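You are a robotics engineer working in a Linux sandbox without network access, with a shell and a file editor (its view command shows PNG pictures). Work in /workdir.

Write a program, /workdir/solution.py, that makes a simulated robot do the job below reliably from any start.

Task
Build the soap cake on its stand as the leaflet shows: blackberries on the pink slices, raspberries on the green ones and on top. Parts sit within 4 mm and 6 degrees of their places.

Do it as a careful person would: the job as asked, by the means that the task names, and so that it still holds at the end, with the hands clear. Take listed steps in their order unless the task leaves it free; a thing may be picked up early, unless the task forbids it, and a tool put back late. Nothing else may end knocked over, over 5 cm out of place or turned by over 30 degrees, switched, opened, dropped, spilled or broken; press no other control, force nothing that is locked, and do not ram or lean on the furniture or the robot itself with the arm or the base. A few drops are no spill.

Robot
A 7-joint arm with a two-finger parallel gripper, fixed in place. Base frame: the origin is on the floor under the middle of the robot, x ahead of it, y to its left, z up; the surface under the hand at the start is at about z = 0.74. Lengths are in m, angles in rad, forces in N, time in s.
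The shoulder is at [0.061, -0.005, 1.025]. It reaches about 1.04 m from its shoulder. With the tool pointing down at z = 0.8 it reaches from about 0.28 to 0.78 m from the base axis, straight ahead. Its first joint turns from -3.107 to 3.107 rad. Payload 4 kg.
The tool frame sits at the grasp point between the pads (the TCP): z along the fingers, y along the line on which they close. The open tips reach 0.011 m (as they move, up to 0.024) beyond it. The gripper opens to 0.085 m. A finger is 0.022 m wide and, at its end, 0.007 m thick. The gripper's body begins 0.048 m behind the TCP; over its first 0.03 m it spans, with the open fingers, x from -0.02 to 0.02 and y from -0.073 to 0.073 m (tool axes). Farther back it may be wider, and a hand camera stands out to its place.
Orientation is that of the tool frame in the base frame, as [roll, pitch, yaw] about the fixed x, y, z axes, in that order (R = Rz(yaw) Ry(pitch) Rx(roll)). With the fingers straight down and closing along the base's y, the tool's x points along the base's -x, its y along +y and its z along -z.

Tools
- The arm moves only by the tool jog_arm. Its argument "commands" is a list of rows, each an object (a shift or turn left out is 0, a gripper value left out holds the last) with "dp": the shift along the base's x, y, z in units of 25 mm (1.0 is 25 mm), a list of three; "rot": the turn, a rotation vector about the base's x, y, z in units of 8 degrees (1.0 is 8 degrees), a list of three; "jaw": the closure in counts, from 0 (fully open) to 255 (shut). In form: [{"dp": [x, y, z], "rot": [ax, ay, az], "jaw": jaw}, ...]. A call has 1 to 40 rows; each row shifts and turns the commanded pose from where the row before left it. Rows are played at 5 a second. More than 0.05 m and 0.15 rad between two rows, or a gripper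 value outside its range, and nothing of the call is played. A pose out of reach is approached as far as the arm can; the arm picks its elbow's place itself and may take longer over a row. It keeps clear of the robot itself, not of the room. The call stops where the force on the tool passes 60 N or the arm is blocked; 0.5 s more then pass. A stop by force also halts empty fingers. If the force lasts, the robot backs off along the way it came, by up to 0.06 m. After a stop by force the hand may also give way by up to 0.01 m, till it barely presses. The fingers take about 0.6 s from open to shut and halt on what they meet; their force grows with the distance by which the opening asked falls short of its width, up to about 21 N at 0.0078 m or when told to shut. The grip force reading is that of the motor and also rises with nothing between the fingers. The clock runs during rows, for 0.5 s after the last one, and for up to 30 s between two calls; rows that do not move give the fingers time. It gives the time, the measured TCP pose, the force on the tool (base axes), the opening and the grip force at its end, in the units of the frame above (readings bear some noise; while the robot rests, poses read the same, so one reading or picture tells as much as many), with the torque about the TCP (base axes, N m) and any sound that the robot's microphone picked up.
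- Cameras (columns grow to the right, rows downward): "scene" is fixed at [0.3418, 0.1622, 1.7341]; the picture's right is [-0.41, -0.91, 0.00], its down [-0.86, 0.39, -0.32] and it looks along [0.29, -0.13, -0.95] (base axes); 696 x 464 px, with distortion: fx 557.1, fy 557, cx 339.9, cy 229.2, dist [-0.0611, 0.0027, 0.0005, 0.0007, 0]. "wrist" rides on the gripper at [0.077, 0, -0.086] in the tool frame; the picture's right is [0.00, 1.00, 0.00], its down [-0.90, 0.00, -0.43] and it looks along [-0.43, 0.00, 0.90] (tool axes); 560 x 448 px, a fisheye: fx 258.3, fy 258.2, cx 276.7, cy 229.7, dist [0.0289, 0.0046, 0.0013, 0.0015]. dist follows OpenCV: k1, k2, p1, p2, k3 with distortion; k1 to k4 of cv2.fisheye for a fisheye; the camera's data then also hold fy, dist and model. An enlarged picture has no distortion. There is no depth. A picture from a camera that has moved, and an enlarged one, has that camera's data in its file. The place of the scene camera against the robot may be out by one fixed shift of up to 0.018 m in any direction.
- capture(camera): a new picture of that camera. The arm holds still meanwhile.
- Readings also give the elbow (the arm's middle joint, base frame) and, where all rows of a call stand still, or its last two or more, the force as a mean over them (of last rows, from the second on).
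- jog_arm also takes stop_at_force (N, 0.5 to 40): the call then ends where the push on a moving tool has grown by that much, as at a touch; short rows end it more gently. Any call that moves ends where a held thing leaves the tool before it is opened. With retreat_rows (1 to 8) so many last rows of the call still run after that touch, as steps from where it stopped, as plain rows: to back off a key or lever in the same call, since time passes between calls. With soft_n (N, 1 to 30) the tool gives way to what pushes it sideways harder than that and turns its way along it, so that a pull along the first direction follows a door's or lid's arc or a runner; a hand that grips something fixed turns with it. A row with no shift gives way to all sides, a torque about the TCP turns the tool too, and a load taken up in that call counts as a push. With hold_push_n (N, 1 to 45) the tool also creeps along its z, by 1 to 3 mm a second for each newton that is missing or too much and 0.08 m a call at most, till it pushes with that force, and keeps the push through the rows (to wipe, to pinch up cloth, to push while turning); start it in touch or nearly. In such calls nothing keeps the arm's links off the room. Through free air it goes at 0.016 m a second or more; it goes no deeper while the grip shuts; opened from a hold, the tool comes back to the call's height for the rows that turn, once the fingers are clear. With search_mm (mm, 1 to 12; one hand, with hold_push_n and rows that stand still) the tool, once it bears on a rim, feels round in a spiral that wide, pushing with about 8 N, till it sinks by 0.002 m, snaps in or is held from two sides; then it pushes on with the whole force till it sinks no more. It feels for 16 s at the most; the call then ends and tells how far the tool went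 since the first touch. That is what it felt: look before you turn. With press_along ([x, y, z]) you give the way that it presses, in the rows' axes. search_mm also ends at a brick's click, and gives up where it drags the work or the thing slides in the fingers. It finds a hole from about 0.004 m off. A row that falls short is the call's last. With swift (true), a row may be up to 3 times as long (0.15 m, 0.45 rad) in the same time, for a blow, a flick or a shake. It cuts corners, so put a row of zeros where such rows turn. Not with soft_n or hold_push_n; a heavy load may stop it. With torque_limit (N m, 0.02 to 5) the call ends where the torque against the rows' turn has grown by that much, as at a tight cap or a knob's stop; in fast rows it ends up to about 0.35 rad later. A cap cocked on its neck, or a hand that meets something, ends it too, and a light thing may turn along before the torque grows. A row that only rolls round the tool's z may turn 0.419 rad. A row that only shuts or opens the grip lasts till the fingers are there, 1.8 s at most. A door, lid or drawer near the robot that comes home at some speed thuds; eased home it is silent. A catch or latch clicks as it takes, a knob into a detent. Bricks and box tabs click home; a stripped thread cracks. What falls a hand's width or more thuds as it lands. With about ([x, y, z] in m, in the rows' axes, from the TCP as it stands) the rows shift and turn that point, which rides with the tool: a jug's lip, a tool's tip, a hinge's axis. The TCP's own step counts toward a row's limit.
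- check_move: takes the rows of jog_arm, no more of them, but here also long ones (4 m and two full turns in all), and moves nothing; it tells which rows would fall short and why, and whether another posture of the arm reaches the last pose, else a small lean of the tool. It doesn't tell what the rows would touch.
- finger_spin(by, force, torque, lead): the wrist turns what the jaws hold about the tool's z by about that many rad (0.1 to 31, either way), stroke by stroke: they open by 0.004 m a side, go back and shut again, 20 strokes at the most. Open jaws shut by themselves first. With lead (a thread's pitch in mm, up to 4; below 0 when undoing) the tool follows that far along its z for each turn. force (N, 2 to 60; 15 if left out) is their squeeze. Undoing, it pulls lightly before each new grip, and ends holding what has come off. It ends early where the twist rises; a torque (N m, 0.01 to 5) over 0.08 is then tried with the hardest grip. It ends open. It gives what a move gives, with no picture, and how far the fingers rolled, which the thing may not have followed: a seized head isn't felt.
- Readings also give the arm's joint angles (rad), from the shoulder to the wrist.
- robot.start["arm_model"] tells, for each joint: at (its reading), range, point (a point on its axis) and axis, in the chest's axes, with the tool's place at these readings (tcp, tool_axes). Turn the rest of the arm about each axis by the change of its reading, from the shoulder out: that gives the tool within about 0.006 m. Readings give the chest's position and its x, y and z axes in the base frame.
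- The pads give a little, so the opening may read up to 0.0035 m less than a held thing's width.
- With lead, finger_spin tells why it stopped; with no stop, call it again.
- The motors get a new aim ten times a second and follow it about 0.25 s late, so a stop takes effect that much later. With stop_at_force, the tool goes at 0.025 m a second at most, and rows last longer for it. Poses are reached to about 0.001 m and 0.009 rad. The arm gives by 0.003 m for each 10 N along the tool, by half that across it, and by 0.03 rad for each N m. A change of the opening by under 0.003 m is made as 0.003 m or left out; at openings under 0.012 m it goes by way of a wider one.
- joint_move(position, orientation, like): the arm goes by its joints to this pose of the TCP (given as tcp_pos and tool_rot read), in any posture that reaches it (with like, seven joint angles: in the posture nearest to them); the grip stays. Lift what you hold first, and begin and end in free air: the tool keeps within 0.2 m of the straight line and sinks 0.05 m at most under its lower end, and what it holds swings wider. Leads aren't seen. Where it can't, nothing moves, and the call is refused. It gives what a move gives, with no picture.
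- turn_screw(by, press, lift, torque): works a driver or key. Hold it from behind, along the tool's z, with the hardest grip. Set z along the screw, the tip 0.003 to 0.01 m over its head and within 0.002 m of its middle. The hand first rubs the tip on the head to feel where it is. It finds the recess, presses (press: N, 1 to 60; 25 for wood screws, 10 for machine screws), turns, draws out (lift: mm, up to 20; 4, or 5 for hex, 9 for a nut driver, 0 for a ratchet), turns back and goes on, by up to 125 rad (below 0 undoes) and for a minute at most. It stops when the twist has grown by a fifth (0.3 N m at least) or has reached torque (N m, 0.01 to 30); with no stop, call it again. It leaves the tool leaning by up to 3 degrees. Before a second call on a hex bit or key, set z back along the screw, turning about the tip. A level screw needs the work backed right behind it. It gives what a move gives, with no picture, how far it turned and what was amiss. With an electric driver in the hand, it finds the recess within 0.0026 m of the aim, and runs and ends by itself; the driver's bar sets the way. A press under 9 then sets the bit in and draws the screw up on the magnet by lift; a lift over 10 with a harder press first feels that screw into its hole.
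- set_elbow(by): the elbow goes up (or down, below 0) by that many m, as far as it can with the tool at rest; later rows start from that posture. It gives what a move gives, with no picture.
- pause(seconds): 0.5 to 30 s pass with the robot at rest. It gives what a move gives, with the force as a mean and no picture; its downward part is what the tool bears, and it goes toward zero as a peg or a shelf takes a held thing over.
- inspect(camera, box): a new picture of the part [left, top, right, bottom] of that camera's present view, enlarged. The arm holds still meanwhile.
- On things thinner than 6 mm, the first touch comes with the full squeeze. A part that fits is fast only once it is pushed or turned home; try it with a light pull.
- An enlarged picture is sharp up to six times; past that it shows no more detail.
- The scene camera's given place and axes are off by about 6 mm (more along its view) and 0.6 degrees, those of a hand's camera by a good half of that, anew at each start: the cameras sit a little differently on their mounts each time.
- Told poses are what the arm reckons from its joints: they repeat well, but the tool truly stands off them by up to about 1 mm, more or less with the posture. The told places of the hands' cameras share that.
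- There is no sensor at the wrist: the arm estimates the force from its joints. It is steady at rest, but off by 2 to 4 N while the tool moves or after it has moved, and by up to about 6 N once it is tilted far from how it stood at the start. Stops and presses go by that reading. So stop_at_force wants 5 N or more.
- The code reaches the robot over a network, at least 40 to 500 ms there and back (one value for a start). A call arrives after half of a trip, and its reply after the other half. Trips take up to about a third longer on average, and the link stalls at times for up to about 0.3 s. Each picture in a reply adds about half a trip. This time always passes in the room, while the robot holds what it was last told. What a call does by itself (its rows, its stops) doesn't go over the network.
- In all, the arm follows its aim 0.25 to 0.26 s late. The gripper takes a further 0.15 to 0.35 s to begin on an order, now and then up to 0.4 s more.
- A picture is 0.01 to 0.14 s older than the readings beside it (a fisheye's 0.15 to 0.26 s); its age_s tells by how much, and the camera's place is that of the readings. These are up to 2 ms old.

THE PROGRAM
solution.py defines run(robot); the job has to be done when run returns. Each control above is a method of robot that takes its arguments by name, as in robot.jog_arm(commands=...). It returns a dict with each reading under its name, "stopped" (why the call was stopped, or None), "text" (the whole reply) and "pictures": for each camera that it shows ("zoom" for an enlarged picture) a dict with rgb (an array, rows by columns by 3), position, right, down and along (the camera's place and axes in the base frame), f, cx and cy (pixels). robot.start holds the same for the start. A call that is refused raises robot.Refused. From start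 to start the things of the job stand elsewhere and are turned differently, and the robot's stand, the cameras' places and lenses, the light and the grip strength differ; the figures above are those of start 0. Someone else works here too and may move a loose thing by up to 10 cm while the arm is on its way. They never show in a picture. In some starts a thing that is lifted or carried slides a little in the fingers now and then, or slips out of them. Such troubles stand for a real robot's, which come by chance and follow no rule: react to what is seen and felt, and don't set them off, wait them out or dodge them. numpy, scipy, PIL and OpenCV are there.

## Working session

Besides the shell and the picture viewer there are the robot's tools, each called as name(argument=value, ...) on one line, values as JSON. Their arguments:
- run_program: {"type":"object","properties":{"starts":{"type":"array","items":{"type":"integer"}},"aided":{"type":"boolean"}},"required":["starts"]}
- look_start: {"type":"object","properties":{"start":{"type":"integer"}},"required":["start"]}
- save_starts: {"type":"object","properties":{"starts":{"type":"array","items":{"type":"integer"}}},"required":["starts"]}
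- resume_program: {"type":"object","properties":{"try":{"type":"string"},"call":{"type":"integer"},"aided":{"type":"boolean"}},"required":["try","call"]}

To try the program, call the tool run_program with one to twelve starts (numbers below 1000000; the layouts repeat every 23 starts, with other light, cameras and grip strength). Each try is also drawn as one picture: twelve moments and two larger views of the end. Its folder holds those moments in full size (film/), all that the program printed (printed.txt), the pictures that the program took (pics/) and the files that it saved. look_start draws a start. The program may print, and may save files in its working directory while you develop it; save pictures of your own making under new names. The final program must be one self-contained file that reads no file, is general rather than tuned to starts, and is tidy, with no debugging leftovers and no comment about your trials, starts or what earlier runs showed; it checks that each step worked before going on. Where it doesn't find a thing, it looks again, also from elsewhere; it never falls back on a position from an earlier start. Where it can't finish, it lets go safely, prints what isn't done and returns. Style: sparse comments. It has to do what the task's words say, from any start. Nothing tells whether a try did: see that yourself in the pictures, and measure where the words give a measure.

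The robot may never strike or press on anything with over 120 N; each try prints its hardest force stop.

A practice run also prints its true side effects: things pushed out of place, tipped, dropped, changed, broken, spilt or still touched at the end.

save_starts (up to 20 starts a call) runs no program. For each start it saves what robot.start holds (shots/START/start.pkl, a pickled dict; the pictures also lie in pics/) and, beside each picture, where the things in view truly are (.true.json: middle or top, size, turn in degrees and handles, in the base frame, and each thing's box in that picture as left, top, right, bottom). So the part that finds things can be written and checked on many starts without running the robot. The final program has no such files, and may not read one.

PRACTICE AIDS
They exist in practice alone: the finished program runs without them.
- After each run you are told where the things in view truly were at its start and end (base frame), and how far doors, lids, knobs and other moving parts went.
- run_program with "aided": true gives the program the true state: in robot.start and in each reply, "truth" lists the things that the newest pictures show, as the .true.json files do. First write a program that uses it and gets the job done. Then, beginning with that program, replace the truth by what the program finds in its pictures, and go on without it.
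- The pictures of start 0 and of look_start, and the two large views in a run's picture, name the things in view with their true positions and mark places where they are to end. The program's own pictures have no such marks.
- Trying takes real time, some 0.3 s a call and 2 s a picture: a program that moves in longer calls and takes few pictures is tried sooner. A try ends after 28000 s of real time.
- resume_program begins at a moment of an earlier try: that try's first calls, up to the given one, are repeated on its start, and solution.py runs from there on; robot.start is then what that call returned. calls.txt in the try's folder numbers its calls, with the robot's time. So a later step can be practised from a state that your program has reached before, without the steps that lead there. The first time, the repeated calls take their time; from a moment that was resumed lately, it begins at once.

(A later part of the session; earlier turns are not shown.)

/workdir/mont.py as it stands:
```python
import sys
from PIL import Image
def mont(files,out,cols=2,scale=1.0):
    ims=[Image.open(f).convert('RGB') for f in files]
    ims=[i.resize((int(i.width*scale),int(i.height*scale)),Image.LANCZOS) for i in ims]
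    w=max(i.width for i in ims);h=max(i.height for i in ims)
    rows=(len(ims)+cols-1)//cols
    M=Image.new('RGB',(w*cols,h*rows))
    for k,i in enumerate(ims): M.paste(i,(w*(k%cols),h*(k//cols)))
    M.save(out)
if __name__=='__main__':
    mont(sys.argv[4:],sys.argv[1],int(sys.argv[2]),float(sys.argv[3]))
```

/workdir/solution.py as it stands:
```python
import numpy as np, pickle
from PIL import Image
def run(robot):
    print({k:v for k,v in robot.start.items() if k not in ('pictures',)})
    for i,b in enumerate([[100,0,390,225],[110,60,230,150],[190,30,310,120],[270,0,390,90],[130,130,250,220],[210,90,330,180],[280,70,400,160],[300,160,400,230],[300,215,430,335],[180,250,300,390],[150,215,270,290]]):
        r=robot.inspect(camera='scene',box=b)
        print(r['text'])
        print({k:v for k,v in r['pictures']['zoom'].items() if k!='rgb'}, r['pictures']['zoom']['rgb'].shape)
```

View /workdir/tmp/a.png

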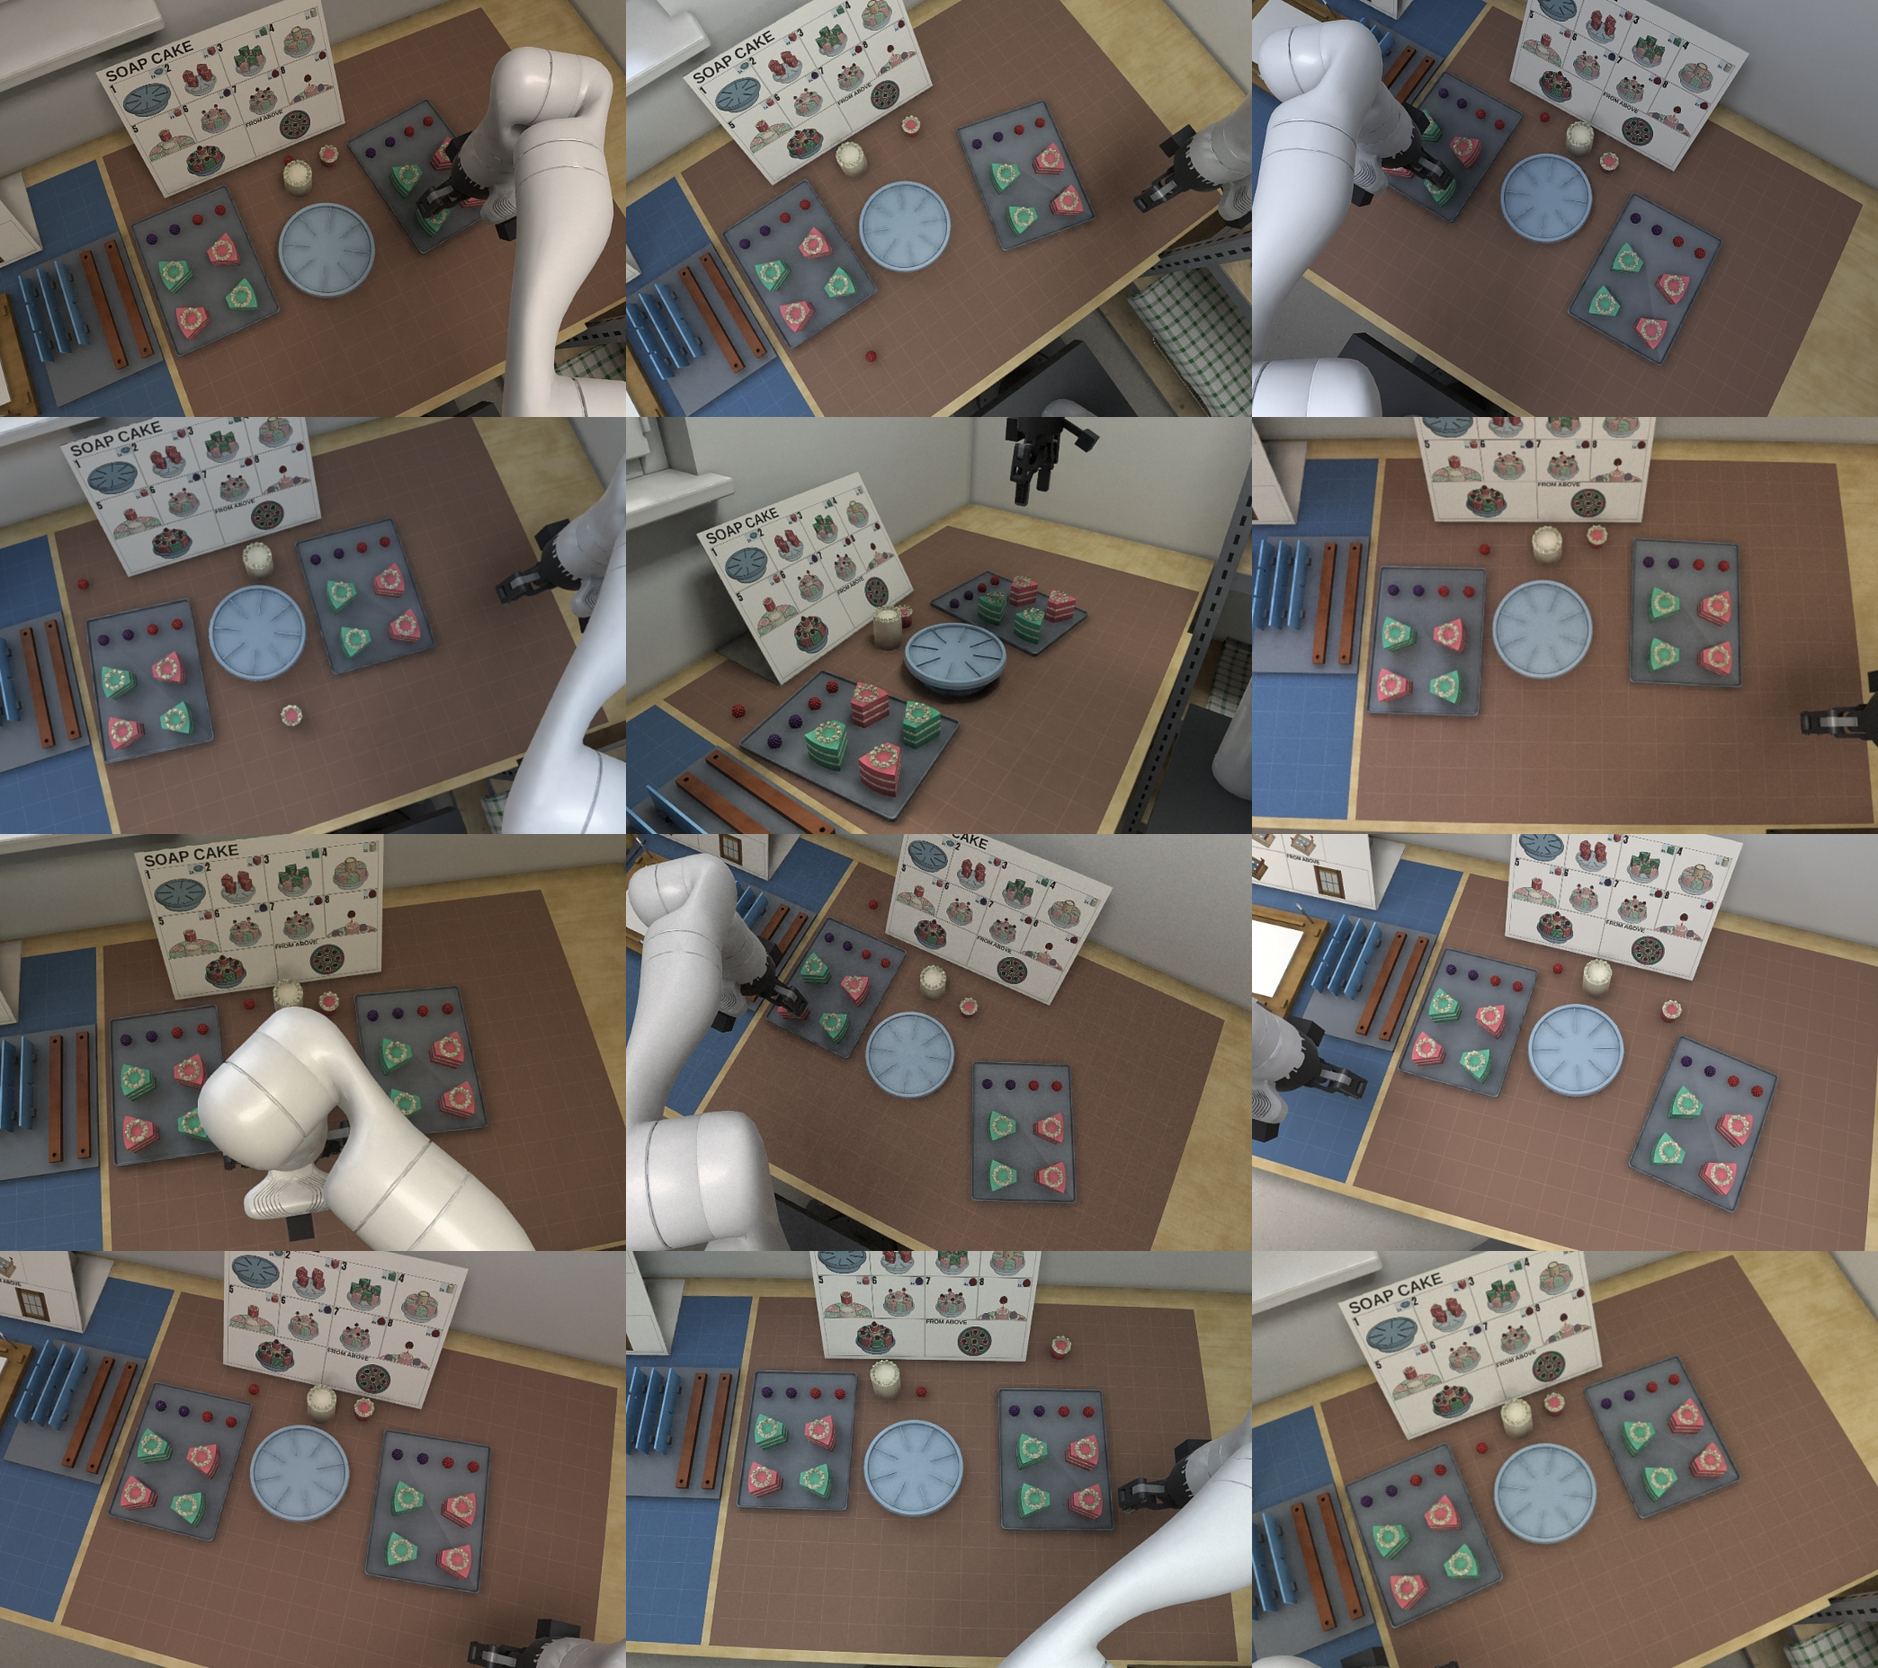

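View /workdir/tmp/b.png

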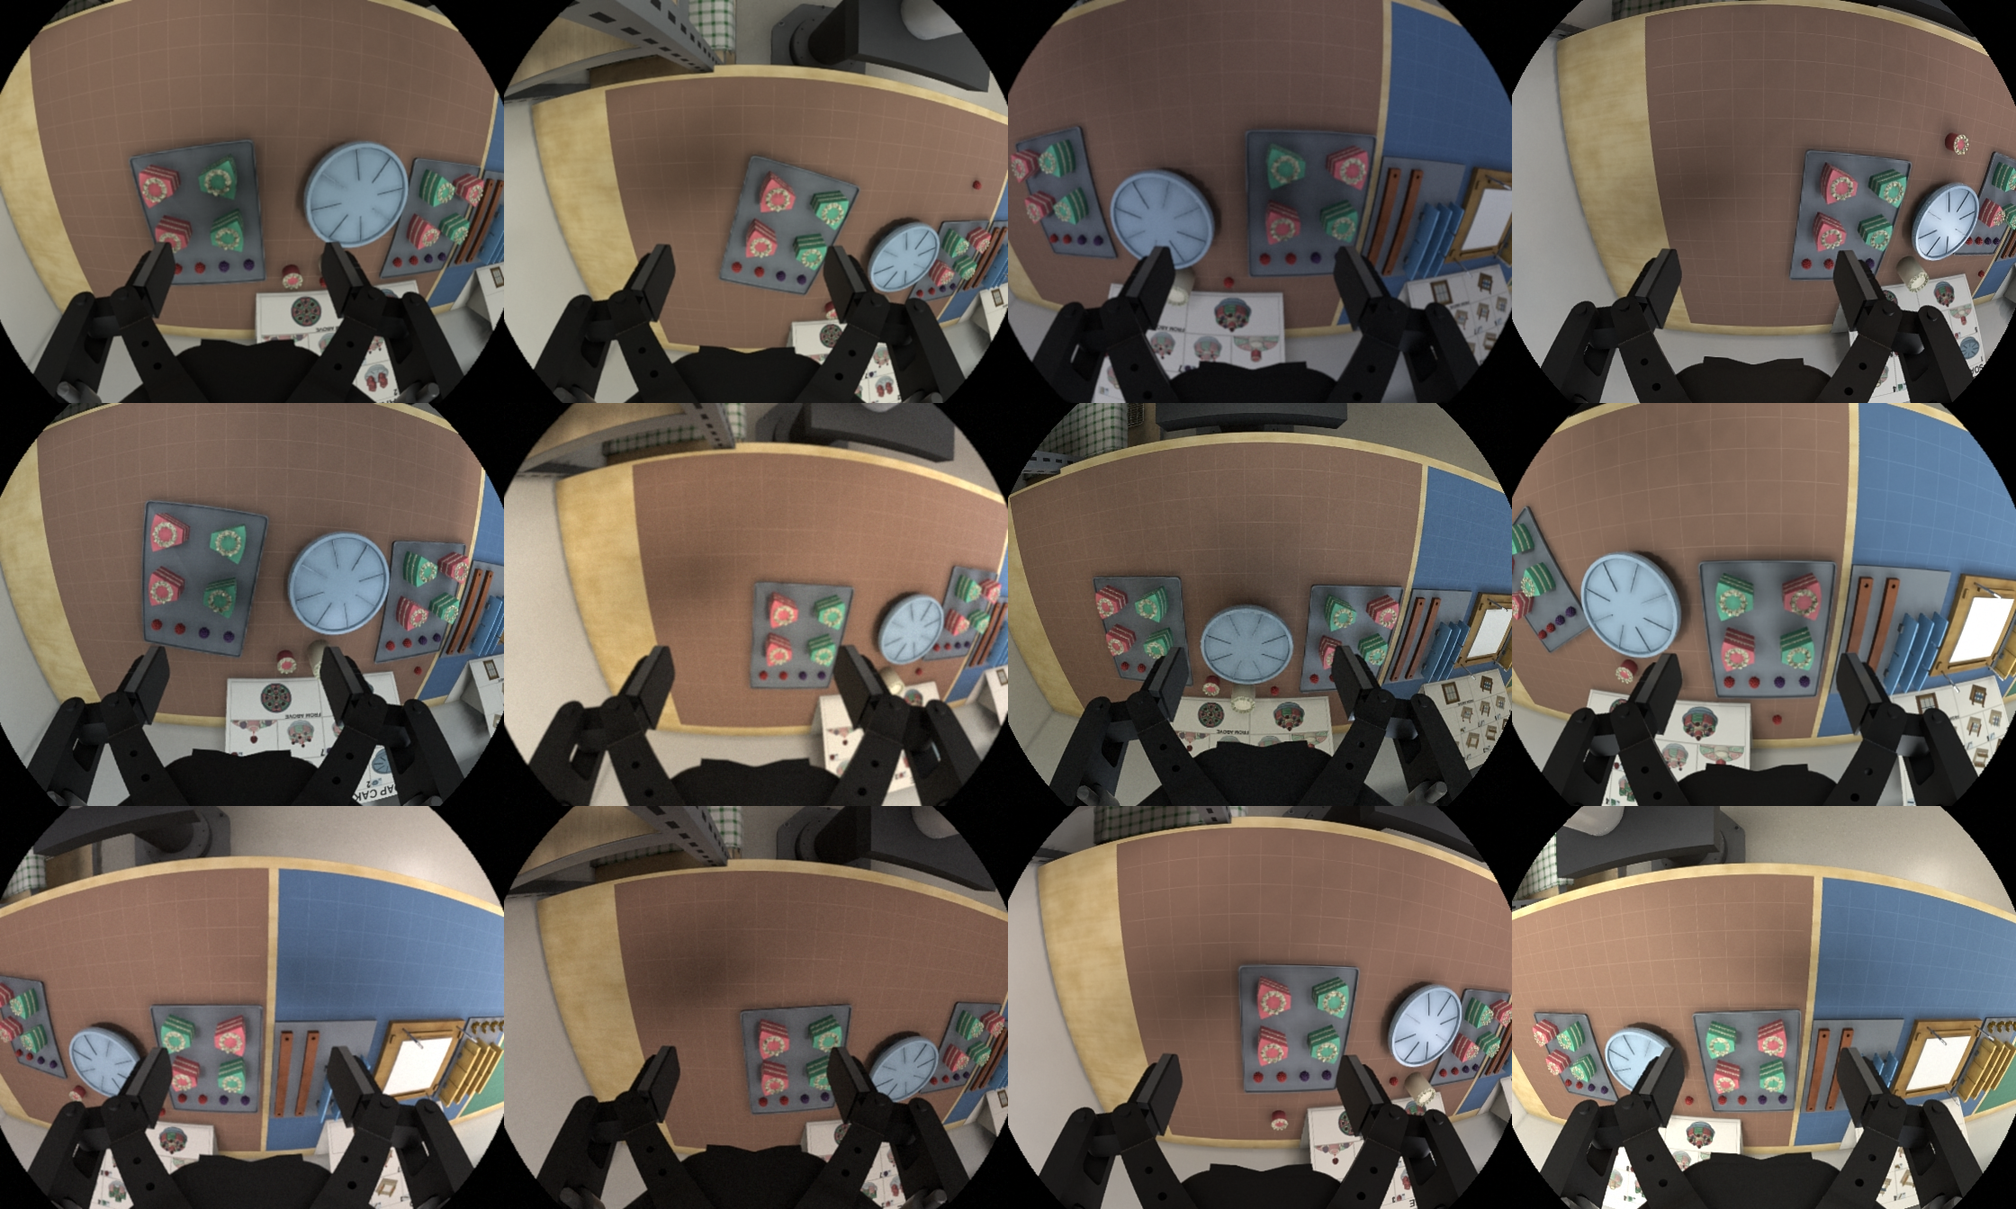

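View /workdir/runs/002_start0/film.png

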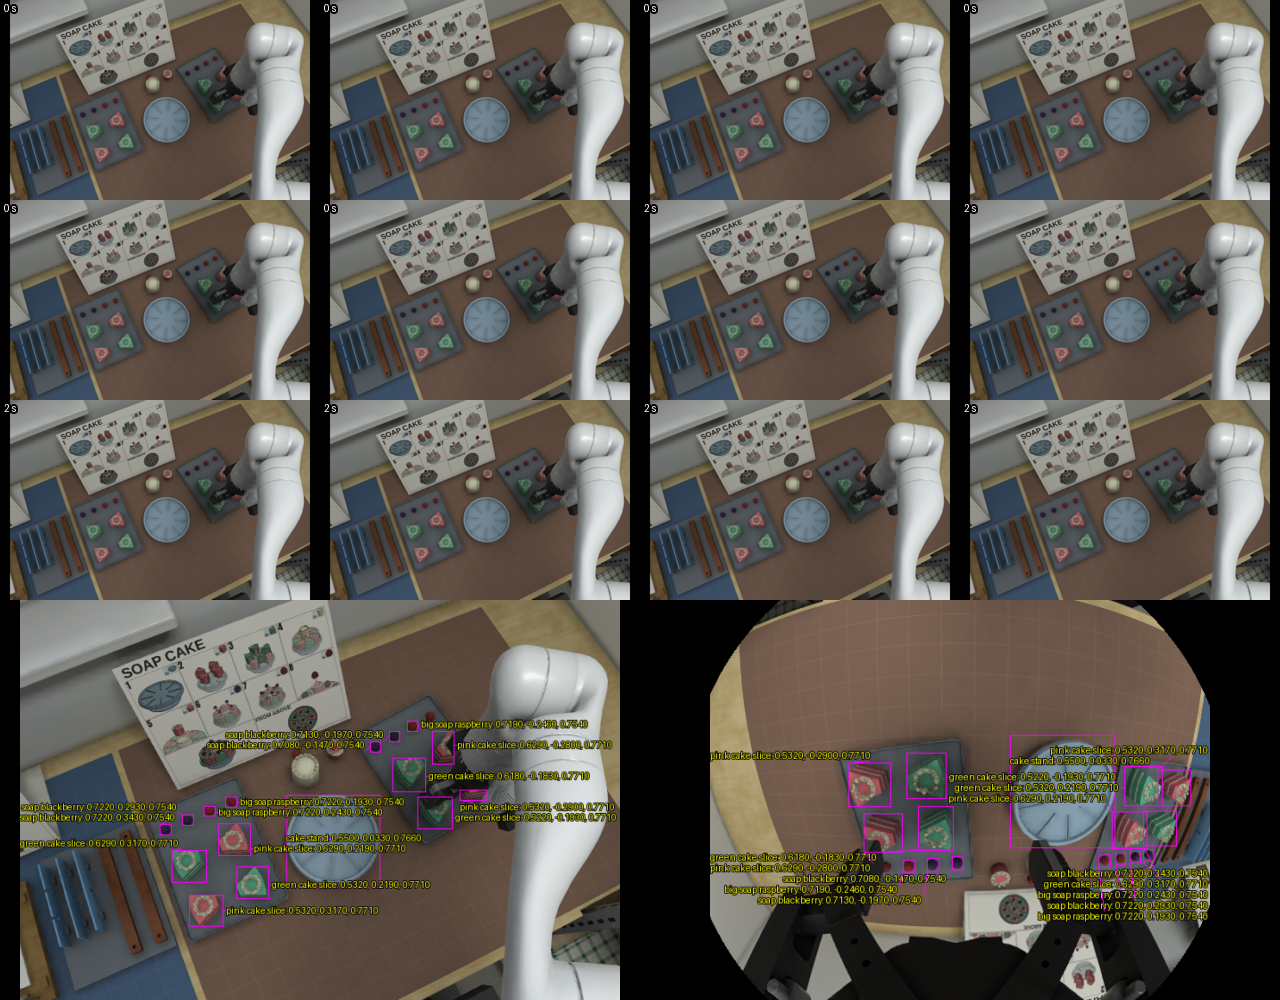

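```bash
cd /workdir; cat > base.py <<'EOF'
import numpy as np, pickle, time, cv2
from scipy.spatial.transform import Rotation as Rot
def rpy(r): return Rot.from_euler('xyz', r).as_matrix()
def down(yaw,tilt=0,az=0):
    R=Rot.from_euler('xyz',[np.pi,0,np.pi+yaw]).as_matrix()
    return Rot.from_rotvec(tilt*np.array([np.sin(az),-np.cos(az),0])).as_matrix()@R
class A:
    def __init__(s,robot):
        s.r=robot; s.last=robot.start; s.log=[]
    @property
    def p(s): return np.array(s.last['tcp_pos'])
    @property
    def R(s): return rpy(s.last['tool_rot'])
    def go(s,p,R=None,jaw=None,step=0.04,hold=1,**kw):
        R=s.R if R is None else R
        d=np.array(p)-s.p; w=Rot.from_matrix(R@s.R.T).as_rotvec()
        n=max(1,int(np.ceil(max(np.linalg.norm(d)/step,np.linalg.norm(w)/0.14))))
        row={'dp':list(d/n/0.025),'rot':list(w/n/np.radians(8))}
        if jaw is not None: row['jaw']=jaw
        t=time.time()
        s.last=s.r.jog_arm(commands=[row]*n+[{}]*hold,**kw)
        print('go',np.round(p,4),'err',np.round((s.p-p)*1000,1),np.round(Rot.from_matrix(s.R@R.T).as_rotvec(),4),s.last['stopped'],'t',s.last['time_s'],'real',round(time.time()-t,2),list(s.last['pictures']),s.last['joint angles'],s.last['force'],s.last['grip_width'])
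        return s.last
    def zoom(s,box,cam='wrist'):
        t=time.time()
        r=s.r.inspect(camera=cam,box=box)
        print('zoom',r['text'],round(time.time()-t,2),{k:v for k,v in r['pictures']['zoom'].items() if k!='rgb'},r['pictures']['zoom']['rgb'].shape, list(r))
        s.log.append((dict(tcp=s.last['tcp_pos'],rot=s.last['tool_rot']),r['pictures']['zoom']))
        return r
EOF
cat base.py > solution.py; cat >> solution.py <<'EOF'
def run(robot):
    a=A(robot)
    r=a.go([0.55,0.033,0.93],down(0))
    print(r['text']); print(list(r))
    t=time.time(); r=robot.capture(camera='wrist'); print(r['text'],time.time()-t,list(r))
    a.zoom([150,100,400,350])
    a.go([0.55,0.033,0.93],down(0))
    a.go([0.55,0.033,0.93],down(np.pi/2))
    a.zoom([150,100,400,350])
    a.go([0.55,0.033,0.93],down(-np.pi/2))
    a.zoom([150,100,400,350])
    a.go([0.532,0.219,0.93],down(0))
    a.go([0.532,0.219,0.84],down(0))
    a.zoom([200,140,350,290])
    a.go([0.532,0.219,0.84],down(np.pi/2))
    a.zoom([200,140,350,290])
    a.go([0.532,0.219,0.84],down(-np.pi/2))
    a.zoom([200,140,350,290])
    a.go([0.532,0.219,0.80],down(0))
    a.zoom([180,160,380,360])
    a.go([0.532,0.219,0.93],down(0))
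    a.go([0.68,0.0,0.90],down(0))
    a.zoom([150,150,400,400])
    robot.capture(camera='wrist')
    pickle.dump(a.log,open('log1.pkl','wb'))
EOF
```

```text
(no output)
```

run_program(starts=[0], aided=true)

```text
start 0: the program ran to its end; ended at 28 s after 21 calls; force stops 0; side effects: none; picture: runs/003_start0/film.png
truly, at the start (base frame, m): cake stand middle [0.55, 0.033, 0.766], turned -98.0 degrees; pink cake slice middle [0.532, 0.317, 0.771], turned 90.0 degrees; soap blackberry middle [0.722, 0.343, 0.754], turned -90.0 degrees; green cake slice middle [0.629, 0.317, 0.771], turned 90.0 degrees; big soap raspberry middle [0.722, 0.243, 0.754], turned -90.0 degrees; pink cake slice middle [0.532, -0.29, 0.771], turned -84.0 degrees; soap blackberry middle [0.722, 0.293, 0.754], turned -90.0 degrees; green cake slice middle [0.618, -0.183, 0.771], turned 96.0 degrees; big soap raspberry middle [0.722, 0.193, 0.754], turned -90.0 degrees; pink cake slice middle [0.629, -0.28, 0.771], turned -84.0 degrees; soap blackberry middle [0.708, -0.147, 0.754], turned -84.0 degrees; green cake slice middle [0.522, -0.193, 0.771], turned 96.0 degrees; big soap raspberry middle [0.719, -0.246, 0.754], turned -84.0 degrees; pink cake slice middle [0.629, 0.219, 0.771], turned -90.0 degrees; soap blackberry middle [0.713, -0.197, 0.754], turned -84.0 degrees; green cake slice middle [0.532, 0.219, 0.771], turned -90.0 degrees
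truly, at the end (base frame, m): cake stand middle [0.55, 0.033, 0.766], turned -98.0 degrees; pink cake slice middle [0.532, 0.317, 0.771], turned 90.0 degrees; soap blackberry middle [0.722, 0.343, 0.754], turned -90.0 degrees; green cake slice middle [0.629, 0.317, 0.771], turned 90.0 degrees; big soap raspberry middle [0.722, 0.243, 0.754], turned -90.0 degrees; pink cake slice middle [0.532, -0.29, 0.771], turned -84.0 degrees; soap blackberry middle [0.722, 0.293, 0.754], turned -90.0 degrees; green cake slice middle [0.618, -0.183, 0.771], turned 96.0 degrees; big soap raspberry middle [0.722, 0.193, 0.754], turned -90.0 degrees; pink cake slice middle [0.629, -0.28, 0.771], turned -84.0 degrees; soap blackberry middle [0.708, -0.147, 0.754], turned -84.0 degrees; green cake slice middle [0.522, -0.193, 0.771], turned 96.0 degrees; big soap raspberry middle [0.719, -0.246, 0.754], turned -84.0 degrees; pink cake slice middle [0.629, 0.219, 0.771], turned -90.0 degrees; soap blackberry middle [0.713, -0.197, 0.754], turned -84.0 degrees; green cake slice middle [0.532, 0.219, 0.771], turned -90.0 degrees
 an f, cx and cy of its own', 'truth', 'pictures']
go [0.532 0.219 0.84 ] err [0.8 0.2 0.4] [ 0.005   0.0036 -0.0012] None t 18.5 real 0.73 [] [1.1, 1.18, 1.484, 1.557, -1.18, 1.501, -1.148] [-0.3, 0.1, 0.1] 0.0853
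zoom 3.50 times; it has an f, cx and cy of its own 0.73 {'position': array([0.5338, 0.1416, 0.9259]), 'right': array([-1.    ,  0.0016,  0.0052]), 'down': array([0.0036, 0.9011, 0.4335]), 'along': array([-0.0041,  0.4335, -0.9011]), 'f': 903.7, 'cx': 286.6, 'cy': 337.2, 'age_s': 0.184} (560, 560, 3) ['stopped', 'text', '3.50 times; it has an f, cx and cy of its own', 'truth', 'pictures']
go [0.532 0.219 0.84 ] err [0.6 0.2 0.5] [-0.0044  0.0029  1.1462] None t 22.3 real 0.93 [] [1.079, 1.492, 1.909, 1.555, -1.489, 1.908, -3.063] [-0.7, -0.9, -0.1] 0.0853
zoom 3.50 times; it has an f, cx and cy of its own 0.85 {'position': array([0.4635, 0.2506, 0.9262]), 'right': array([ 0.4114,  0.9114, -0.0062]), 'down': array([ 0.8242, -0.369 ,  0.4296]), 'along': array([ 0.3892, -0.1819, -0.9031]), 'f': 903.7, 'cx': 286.6, 'cy': 337.2, 'age_s': 0.192} (560, 560, 3) ['stopped', 'text', '3.50 times; it has an f, cx and cy of its own', 'truth', 'pictures']
go [0.532 0.219 0.8  ] err [ 0.   0.  -0.3] [0.0046 0.01   0.0016] None t 24.1 real 0.46 [] [1.103, 1.414, 1.674, 1.583, -1.41, 1.682, -2.642] [-0.7, -1.4, 0.2] 0.0853
zoom 2.45 times; it has an f, cx and cy of its own 0.78 {'position': array([0.4569, 0.2182, 0.8865]), 'right': array([-0.0011,  1.    ,  0.0031]), 'down': array([ 9.079e-01, -4.000e-04,  4.193e-01]), 'along': array([ 0.4193,  0.0033, -0.9079]), 'f': 633.2, 'cx': 269.6, 'cy': 188.7, 'age_s': 0.189} (560, 560, 3) ['stopped', 'text', '2.45 times; it has an f, cx and cy of its own', 'truth', 'pictures']
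go [0.532 0.219 0.93 ] err [-0.5 -0.4  0. ] [ 0.0016 -0.003  -0.0006] None t 25.8 real 0.44 [] [1.103, 1.18, 1.752, 1.452, -1.199, 1.78, -2.716] [-1.8, -1.2, -0.2] 0.0853
go [0.68 0.   0.9 ] err [ 0.2  0.4 -0.2] [ 0.0016 -0.002  -0.0006] None t 28.1 real 0.6 [] [0.473, 1.234, 1.587, 1.035, -1.288, 1.752, -2.55] [-1.1, 0.0, -0.6] 0.0853
zoom 1.78 times; it has an f, cx and cy of its own 0.94 {'position': array([ 6.040e-01, -2.000e-04,  9.857e-01]), 'right': array([-3.e-04,  1.e+00, -9.e-04]), 'down': array([9.022e-01, 7.000e-04, 4.313e-01]), 'along': array([ 4.313e-01, -7.000e-04, -9.022e-01]), 'f': 458.7, 'cx': 284.2, 'cy': 167.5, 'age_s': 0.183} (560, 560, 3) ['stopped', 'text', '1.78 times; it has an f, cx and cy of its own', 'truth', 'pictures']
```

```bash
cd /workdir; cut -c1-420 runs/003_start0/printed.txt; ls runs/003_start0 runs/003_start0/pics; cat runs/003_start0/calls.txt | cut -c1-200 | head; python3 mont.py tmp/a.png 3 1 runs/003_start0/pics/0*_zoom.png
```

```text
go [0.55  0.033 0.93 ] err [-0.2 -0.2  0.3] [-0.0004 -0.      0.0016] None t 2.1 real 0.46 [] [0.48, 0.59, 0.672, 1.546, -0.391, 1.143, -2.868] [-1.6, -0.5, -0.6] 0.0853
time_s: 2.1
tcp_pos: [0.5498, 0.0328, 0.9303]
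tool_rot: [3.142, 0.0, -3.14]
force: [-1.6, -0.5, -0.6]
wrist_torque: [0.16, -0.26, 0.19]
grip_width: 0.0853
gripper_force: 0.0
joint angles: [0.48, 0.59, 0.672, 1.546, -0.391, 1.143, -2.868]
elbow: [0.274, 0.1041, 1.3721]
joints allow a turn about the tool's z of: [0.698, -6.283]
chest position: [-0.0, -0.0001, 1.0248]
chest axes: [[1.0, 0.0, 0.0], [0.0, 1.0, 0.0], [0.0, 0.0, 1.0]]
['stopped', 'text', 'time_s', 'tcp_pos', 'tool_rot', 'force', 'wrist_torque', 'grip_width', 'gripper_force', 'joint angles', 'elbow', "joints allow a turn about the tool's z of", 'chest position', 'chest axes', 'truth', 'pictures']
taken 0.8015646934509277 ['stopped', 'text', 'taken', 'truth', 'pictures']
zoom 1.90 times; it has an f, cx and cy of its own 0.64 {'position': array([0.4739, 0.0322, 1.0161]), 'right': array([-0.0017,  1.    , -0.0012]), 'down': array([0.9036, 0.0019, 0.4284]), 'along': array([ 4.284e-01, -4.000e-04, -9.036e-01]), 'f': 491.7, 'cx': 284.4, 'cy': 292.0, 'age_s': 0.204} (560, 560, 3) ['stopped', 'text', '1.90 times; it has an f, cx and cy of its own', 'truth', 'pictures']
go [0.55  0.033 0.93 ] err [-0.2 -0.3  0.4] [-0.0004 -0.      0.0016] None t 3.4 real 0.24 [] [0.48, 0.59, 0.672, 1.546, -0.391, 1.143, -2.868] [-1.5, -0.7, -0.5] 0.0853
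go [0.55  0.033 0.93 ] err [-0.2  0.   0. ] [-0.002   0.0036 -0.0072] None t 6.6 real 0.69 [] [0.246, 0.539, 0.284, 1.532, -0.161, 1.096, -1.504] [-0.8, 0.0, 1.0] 0.0853
zoom 1.90 times; it has an f, cx and cy of its own 0.97 {'position': array([ 0.5503, -0.0438,  1.016 ]), 'right': array([-1.    ,  0.0084,  0.0056]), 'down': array([0.0101, 0.904 , 0.4274]), 'along': array([-0.0015,  0.4274, -0.9041]), 'f': 491.7, 'cx': 284.4, 'cy': 292.0, 'age_s': 0.192} (560, 560, 3) ['stopped', 'text', '1.90 times; it has an f, cx and cy of its own', 'truth', 'pictures']
go [0.55  0.033 0.93 ] err [-2.  -1.7 -0.9] [-0.0023 -0.0026  0.7032] None t 11.4 real 1.16 [] [0.714, 1.382, 2.063, 1.569, -1.361, 2.051, -3.056] [-1.0, 0.2, 0.5] 0.0853
zoom 1.90 times; it has an f, cx and cy of its own 0.69 {'position': array([0.4986, 0.0893, 1.0147]), 'right': array([7.628e-01, 6.466e-01, 2.000e-04]), 'down': array([ 0.5829, -0.6877,  0.4328]), 'along': array([ 0.28  , -0.3299, -0.9015]), 'f': 491.7, 'cx': 284.4, 'cy': 292.0, 'age_s': 0.199} (560, 560, 3) ['stopped', 'text', '1.90 times; it has an f, cx and cy of its own', 'truth', 'pictures']
go [0.532 0.219 0.93 ] err [-0.6 -0.2  0.2] [-0.0006 -0.002  -0.0056] None t 13.8 real 0.5 [] [1.105, 1.161, 1.723, 1.447, -1.175, 1.758, -2.733] [-1.0, -0.5, 0.7] 0.0853
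go [0.532 0.219 0.84 ] err [ 0.2  0.4 -0.6] [-0.0006  0.002   0.0036] None t 15.2 real 0.59 [] [1.11, 1.29, 1.634, 1.559, -1.29, 1.635, -2.672] [-1.2, -0.3, 1.4] 0.0853
zoom 3.50 times; it has an f, cx and cy of its own 0.72 {'position': array([0.4563, 0.2188, 0.9255]), 'right': array([-2.5e-03,  1.0e+00, -9.0e-04]), 'down': array([0.9042, 0.0027, 0.427 ]), 'along': array([ 4.270e-01,  2.000e-04, -9.042e-01]), 'f': 903.7, 'cx': 286.6, 'cy': 337.2, 'age_s': 0.187} (560, 560, 3) ['stopped', 'text', '3.50 times; it has an f, cx and cy of its own', 'truth', 'pictures']
go [0.532 0.219 0.84 ] err [0.8 0.2 0.4] [ 0.005   0.0036 -0.0012] None t 18.5 real 0.73 [] [1.1, 1.18, 1.484, 1.557, -1.18, 1.501, -1.148] [-0.3, 0.1, 0.1] 0.0853
zoom 3.50 times; it has an f, cx and cy of its own 0.73 {'position': array([0.5338, 0.1416, 0.9259]), 'right': array([-1.    ,  0.0016,  0.0052]), 'down': array([0.0036, 0.9011, 0.4335]), 'along': array([-0.0041,  0.4335, -0.9011]), 'f': 903.7, 'cx': 286.6, 'cy': 337.2, 'age_s': 0.184} (560, 560, 3) ['stopped', 'text', '3.50 times; it has an f, cx and cy of its own', 'truth', 'pictures']
go [0.532 0.219 0.84 ] err [0.6 0.2 0.5] [-0.0044  0.0029  1.1462] None t 22.3 real 0.93 [] [1.079, 1.492, 1.909, 1.555, -1.489, 1.908, -3.063] [-0.7, -0.9, -0.1] 0.0853
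zoom 3.50 times; it has an f, cx and cy of its own 0.85 {'position': array([0.4635, 0.2506, 0.9262]), 'right': array([ 0.4114,  0.9114, -0.0062]), 'down': array([ 0.8242, -0.369 ,  0.4296]), 'along': array([ 0.3892, -0.1819, -0.9031]), 'f': 903.7, 'cx': 286.6, 'cy': 337.2, 'age_s': 0.192} (560, 560, 3) ['stopped', 'text', '3.50 times; it has an f, cx and cy of its own', 'truth', 'pictures']
go [0.532 0.219 0.8  ] err [ 0.   0.  -0.3] [0.0046 0.01   0.0016] None t 24.1 real 0.46 [] [1.103, 1.414, 1.674, 1.583, -1.41, 1.682, -2.642] [-0.7, -1.4, 0.2] 0.0853
zoom 2.45 times; it has an f, cx and cy of its own 0.78 {'position': array([0.4569, 0.2182, 0.8865]), 'right': array([-0.0011,  1.    ,  0.0031]), 'down': array([ 9.079e-01, -4.000e-04,  4.193e-01]), 'along': array([ 0.4193,  0.0033, -0.9079]), 'f': 633.2, 'cx': 269.6, 'cy': 188.7, 'age_s': 0.189} (560, 560, 3) ['stopped', 'text', '2.45 times; it has an f, cx and cy of its own', 'truth', 'pictures']
go [0.532 0.219 0.93 ] err [-0.5 -0.4  0. ] [ 0.0016 -0.003  -0.0006] None t 25.8 real 0.44 [] [1.103, 1.18, 1.752, 1.452, -1.199, 1.78, -2.716] [-1.8, -1.2, -0.2] 0.0853
go [0.68 0.   0.9 ] err [ 0.2  0.4 -0.2] [ 0.0016 -0.002  -0.0006] None t 28.1 real 0.6 [] [0.473, 1.234, 1.587, 1.035, -1.288, 1.752, -2.55] [-1.1, 0.0, -0.6] 0.0853
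zoom 1.78 times; it has an f, cx and cy of its own 0.94 {'position': array([ 6.040e-01, -2.000e-04,  9.857e-01]), 'right': array([-3.e-04,  1.e+00, -9.e-04]), 'down': array([9.022e-01, 7.000e-04, 4.313e-01]), 'along': array([ 4.313e-01, -7.000e-04, -9.022e-01]), 'f': 458.7, 'cx': 284.2, 'cy': 167.5, 'age_s': 0.183} (560, 560, 3) ['stopped', 'text', '1.78 times; it has an f, cx and cy of its own', 'truth', 'pictures']
runs/003_start0:
calls.txt
film
film.png
log1.pkl
pics
printed.txt
solution.py

runs/003_start0/pics:
000_scene.json
000_scene.png
000_wrist.json
000_wrist.png
002_wrist.json
002_wrist.png
003_zoom.json
003_zoom.png
007_zoom.json
007_zoom.png
009_zoom.json
009_zoom.png
013_zoom.json
013_zoom.png
015_zoom.json
015_zoom.png
018_zoom.json
018_zoom.png
020_zoom.json
020_zoom.png
024_zoom.json
024_zoom.png
025_wrist.json
025_wrist.png
1 2.1 s jog_arm
2 2.2 s capture
3 2.4 s inspect
4 3.4 s jog_arm
5 6.6 s jog_arm
6 6.7 s inspect
7 11.4 s jog_arm
8 11.5 s inspect
9 13.8 s jog_arm
10 15.2 s jog_arm
```

View /workdir/tmp/a.png

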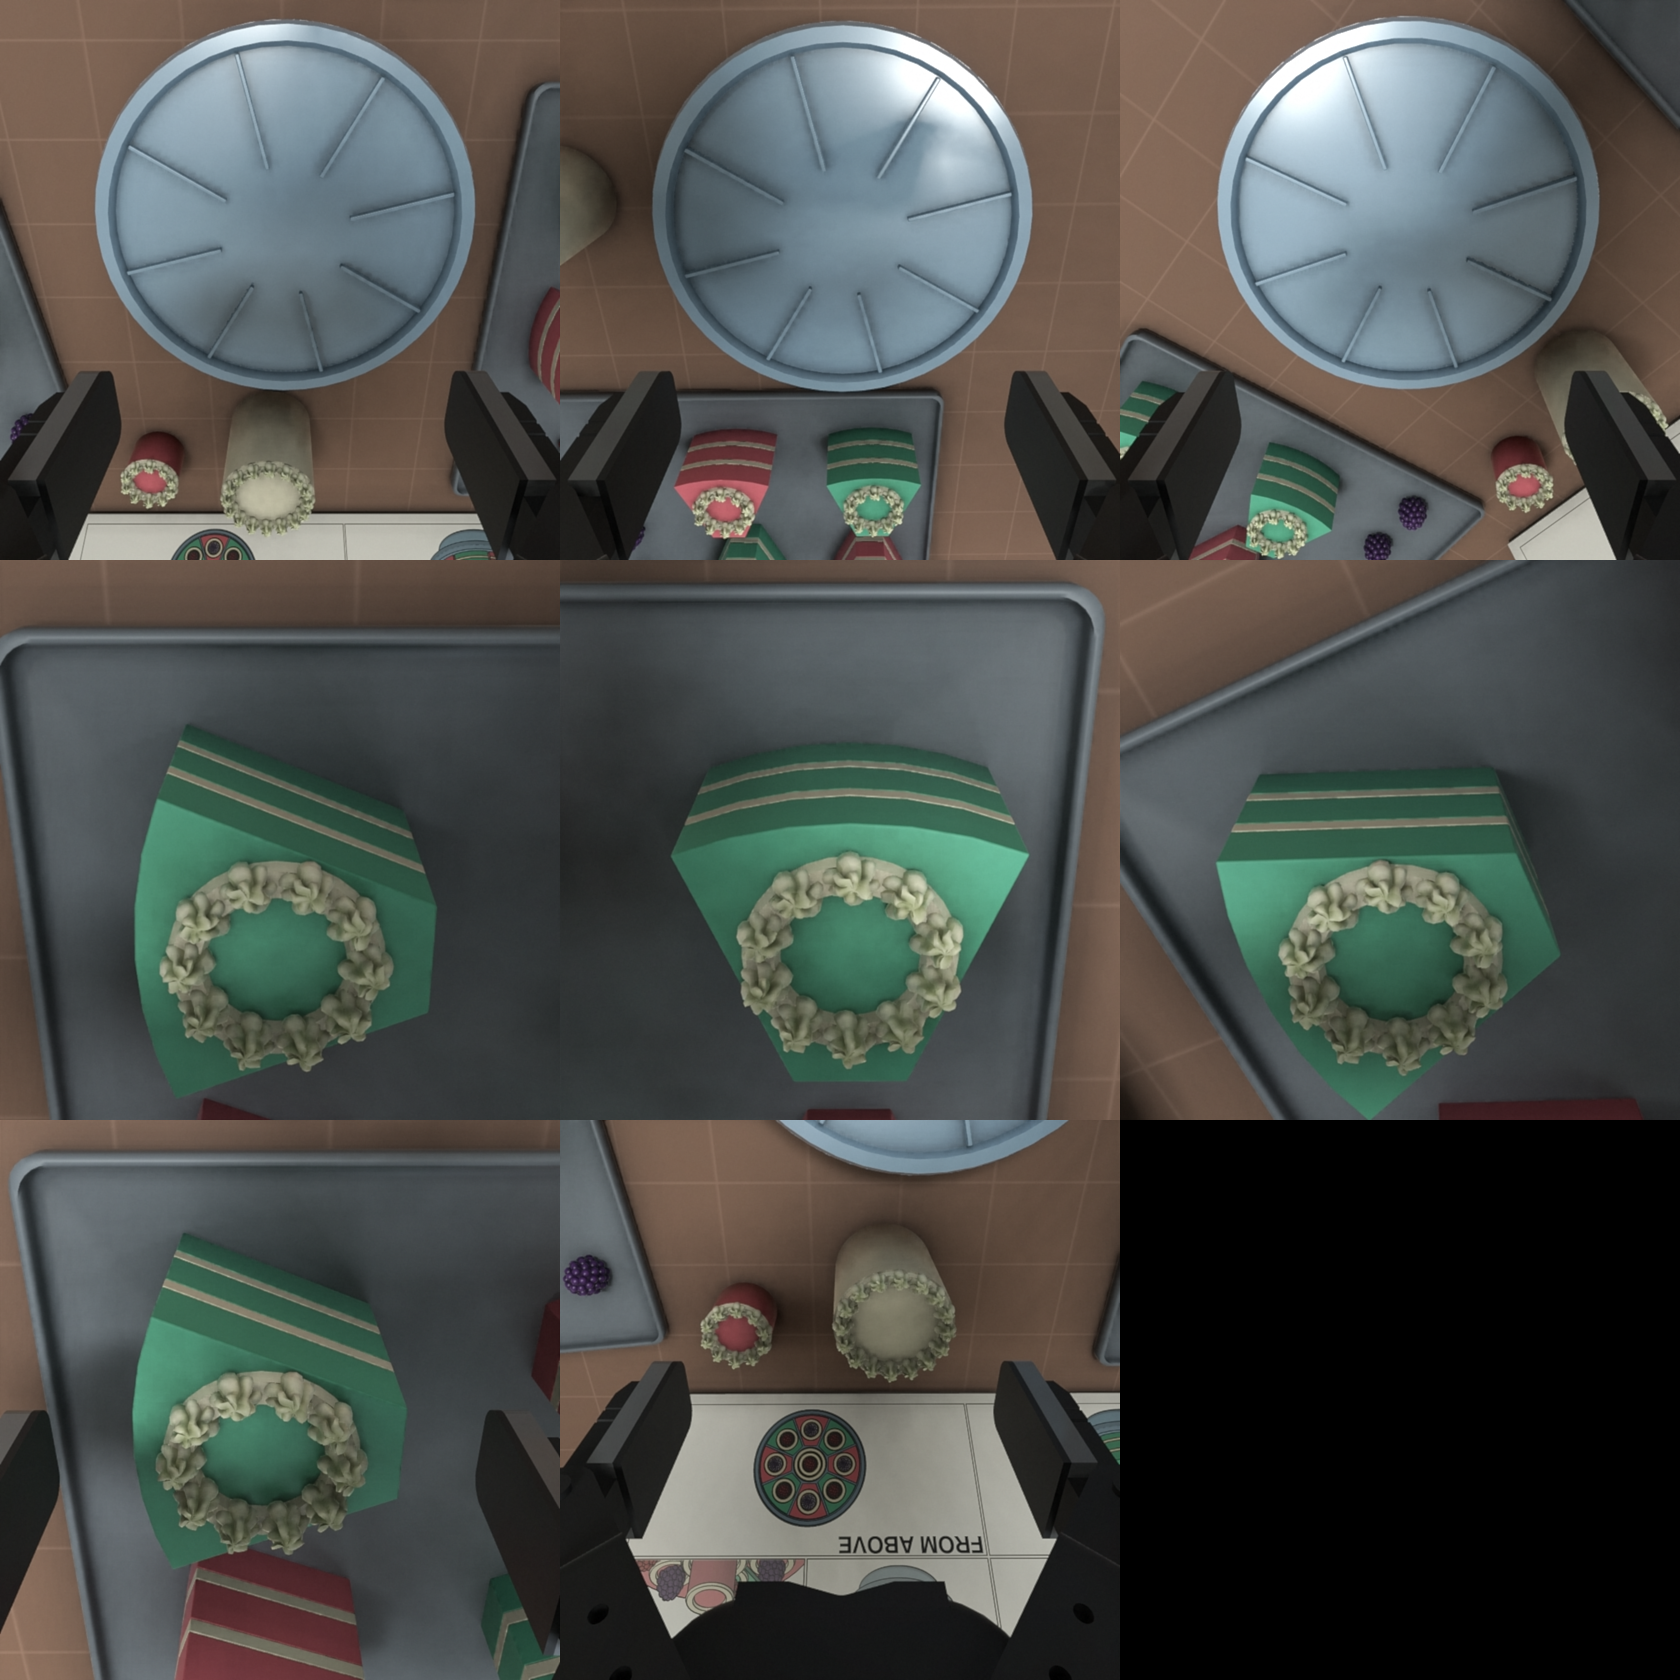

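```bash
cd /workdir; cat > base.py <<'EOF'
import numpy as np, pickle, time, cv2
from scipy.spatial.transform import Rotation as Rot
def rpy(r): return Rot.from_euler('xyz', r).as_matrix()
def down(psi,tilt=0,az=0):
    R=Rot.from_euler('xyz',[np.pi,0,psi]).as_matrix()
    return Rot.from_rotvec(tilt*np.array([np.sin(az),-np.cos(az),0])).as_matrix()@R
def project(pic,P):
    q=(np.atleast_2d(P)-pic['position'])@np.array([pic['right'],pic['down'],pic['along']]).T
    return q[:,:2]/q[:,2:]*pic['f']+[pic['cx'],pic['cy']]
class A:
    def __init__(s,robot):
        s.r=robot; s.last=robot.start; s.log=[]
    @property
    def p(s): return np.array(s.last['tcp_pos'])
    @property
    def R(s): return rpy(s.last['tool_rot'])
    def show(s,tag=''):
        print(tag,s.last['tcp_pos'],s.last['tool_rot'],s.last['stopped'],'t',s.last['time_s'],s.last['joint angles'],s.last['force'],s.last['grip_width'],s.last['gripper_force'])
    def go(s,p,R=None,jaw=None,step=0.04,hold=1,**kw):
        R=s.R if R is None else R
        d=np.array(p)-s.p; w=Rot.from_matrix(R@s.R.T).as_rotvec()
        n=max(1,int(np.ceil(max(np.linalg.norm(d)/step,np.linalg.norm(w)/0.14))))
        row={'dp':list(d/n/0.025),'rot':list(w/n/np.radians(8))}
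        if jaw is not None: row['jaw']=jaw
        s.last=s.r.jog_arm(commands=[row]*n+[{}]*hold,**kw)
        print('go',np.round(p,4),'err',np.round((s.p-p)*1000,1),np.round(Rot.from_matrix(s.R@R.T).as_rotvec(),4),s.last['stopped'],'t',s.last['time_s'],s.last['joint angles'],s.last['force'],s.last['grip_width'])
        return s.last
    def rows(s,rows,**kw):
        s.last=s.r.jog_arm(commands=rows,**kw); s.show('rows')
    def home(s,p):
        az=np.arctan2(p[1],p[0]-0.06)
        s.last=s.r.joint_move(position=list(p),orientation=[np.pi,0,0],like=[az,0.6,0,1.4,0,1.1,-az]); s.show('home')
    def zoom(s,box,cam='wrist',tag=''):
        r=s.r.inspect(camera=cam,box=[int(b) for b in box])
        s.log.append(dict(tag=tag,tcp=s.last['tcp_pos'],rot=s.last['tool_rot'],w=s.last['grip_width'],box=box,pic=r['pictures']['zoom'],truth=r.get('truth')))
        return r
    def look(s,P,rad,tag=''):
        c=s.p+s.R@[0.077,0,-0.086]
        M=s.R@np.array([[0,1,0],[-.9035,0,-.4286],[-.4286,0,.9035]]).T
        q=(np.array(P)-c)@M; d=np.linalg.norm(q)
        th=np.arccos(q[2]/d); uv=q[:2]/max(1e-9,np.linalg.norm(q[:2]))*th*(1+0.029*th*th)*258.3+[276.7,229.7]
        h=258.3*np.arctan(rad/d)
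        return s.zoom([max(0,uv[0]-h),max(0,uv[1]-h),min(560,uv[0]+h),min(448,uv[1]+h)],tag=tag)
EOF
cat base.py > solution.py; cat >> solution.py <<'EOF'
def run(robot):
    a=A(robot)
    S=np.array([0.55,0.033,0.785])
    a.home([0.55,0.033,1.02])
    a.look(S,0.12,'stand')
    for psi,t,az,dx,z in [(0,0,0,0,0.9),(1.3,0,0,0,0.9),(2.6,0,0,0,0.9),(1,0,0,0,0.98),(-1.3,0,0,0,0.9),(-2.6,0,0,0,0.9),(0,0.45,0,0.0,0.92),(0,0.5,1.57,0,0.9),(0,0.5,-1.57,0,0.9),(0,0.4,3.14,0,0.9)]:
        R=down(psi,t,az)
        a.go(S-R[:,2]*(z-0.785)-R[:,0]*0.02,R)
        a.look(S,0.115,'stand')
    a.go([0.55,0.033,0.9],down(0))
    for k in range(8): a.rows([{'dp':[0.012,0,0]}])
    for k in range(8): a.rows([{'dp':[0,-0.012,0]}])
    for k in range(4): a.rows([{'dp':[0.04,0,0]}])
    for k in range(4): a.rows([{'dp':[0,0.04,0]}])
    for k in range(4): a.rows([{'rot':[0,0,0.03]}])
    for k in range(4): a.rows([{'rot':[0,0.03,0]}])
    for j in [0,30,60,90,120,150,180,210,240,255,0]:
        a.rows([{'jaw':j}]); a.zoom([130,200,430,448],tag='fing')
    P=np.array([0.532,0.219,0.775])
    for psi,t,az in [(0,0,0),(1.57,0,0),(2.9,0,0),(1.2,0,0),(-0.8,0,0),(-1.8,0,0),(0,0.5,3.14),(0,0.6,-1.57)]:
        R=down(psi,t,az)
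        a.go(P-R[:,2]*0.08,R); a.look(P,0.05,'slice')
    a.go([0.55,0.033,0.92],down(0))
    pickle.dump(a.log,open('log.pkl','wb'))
EOF
```

```text
(no output)
```

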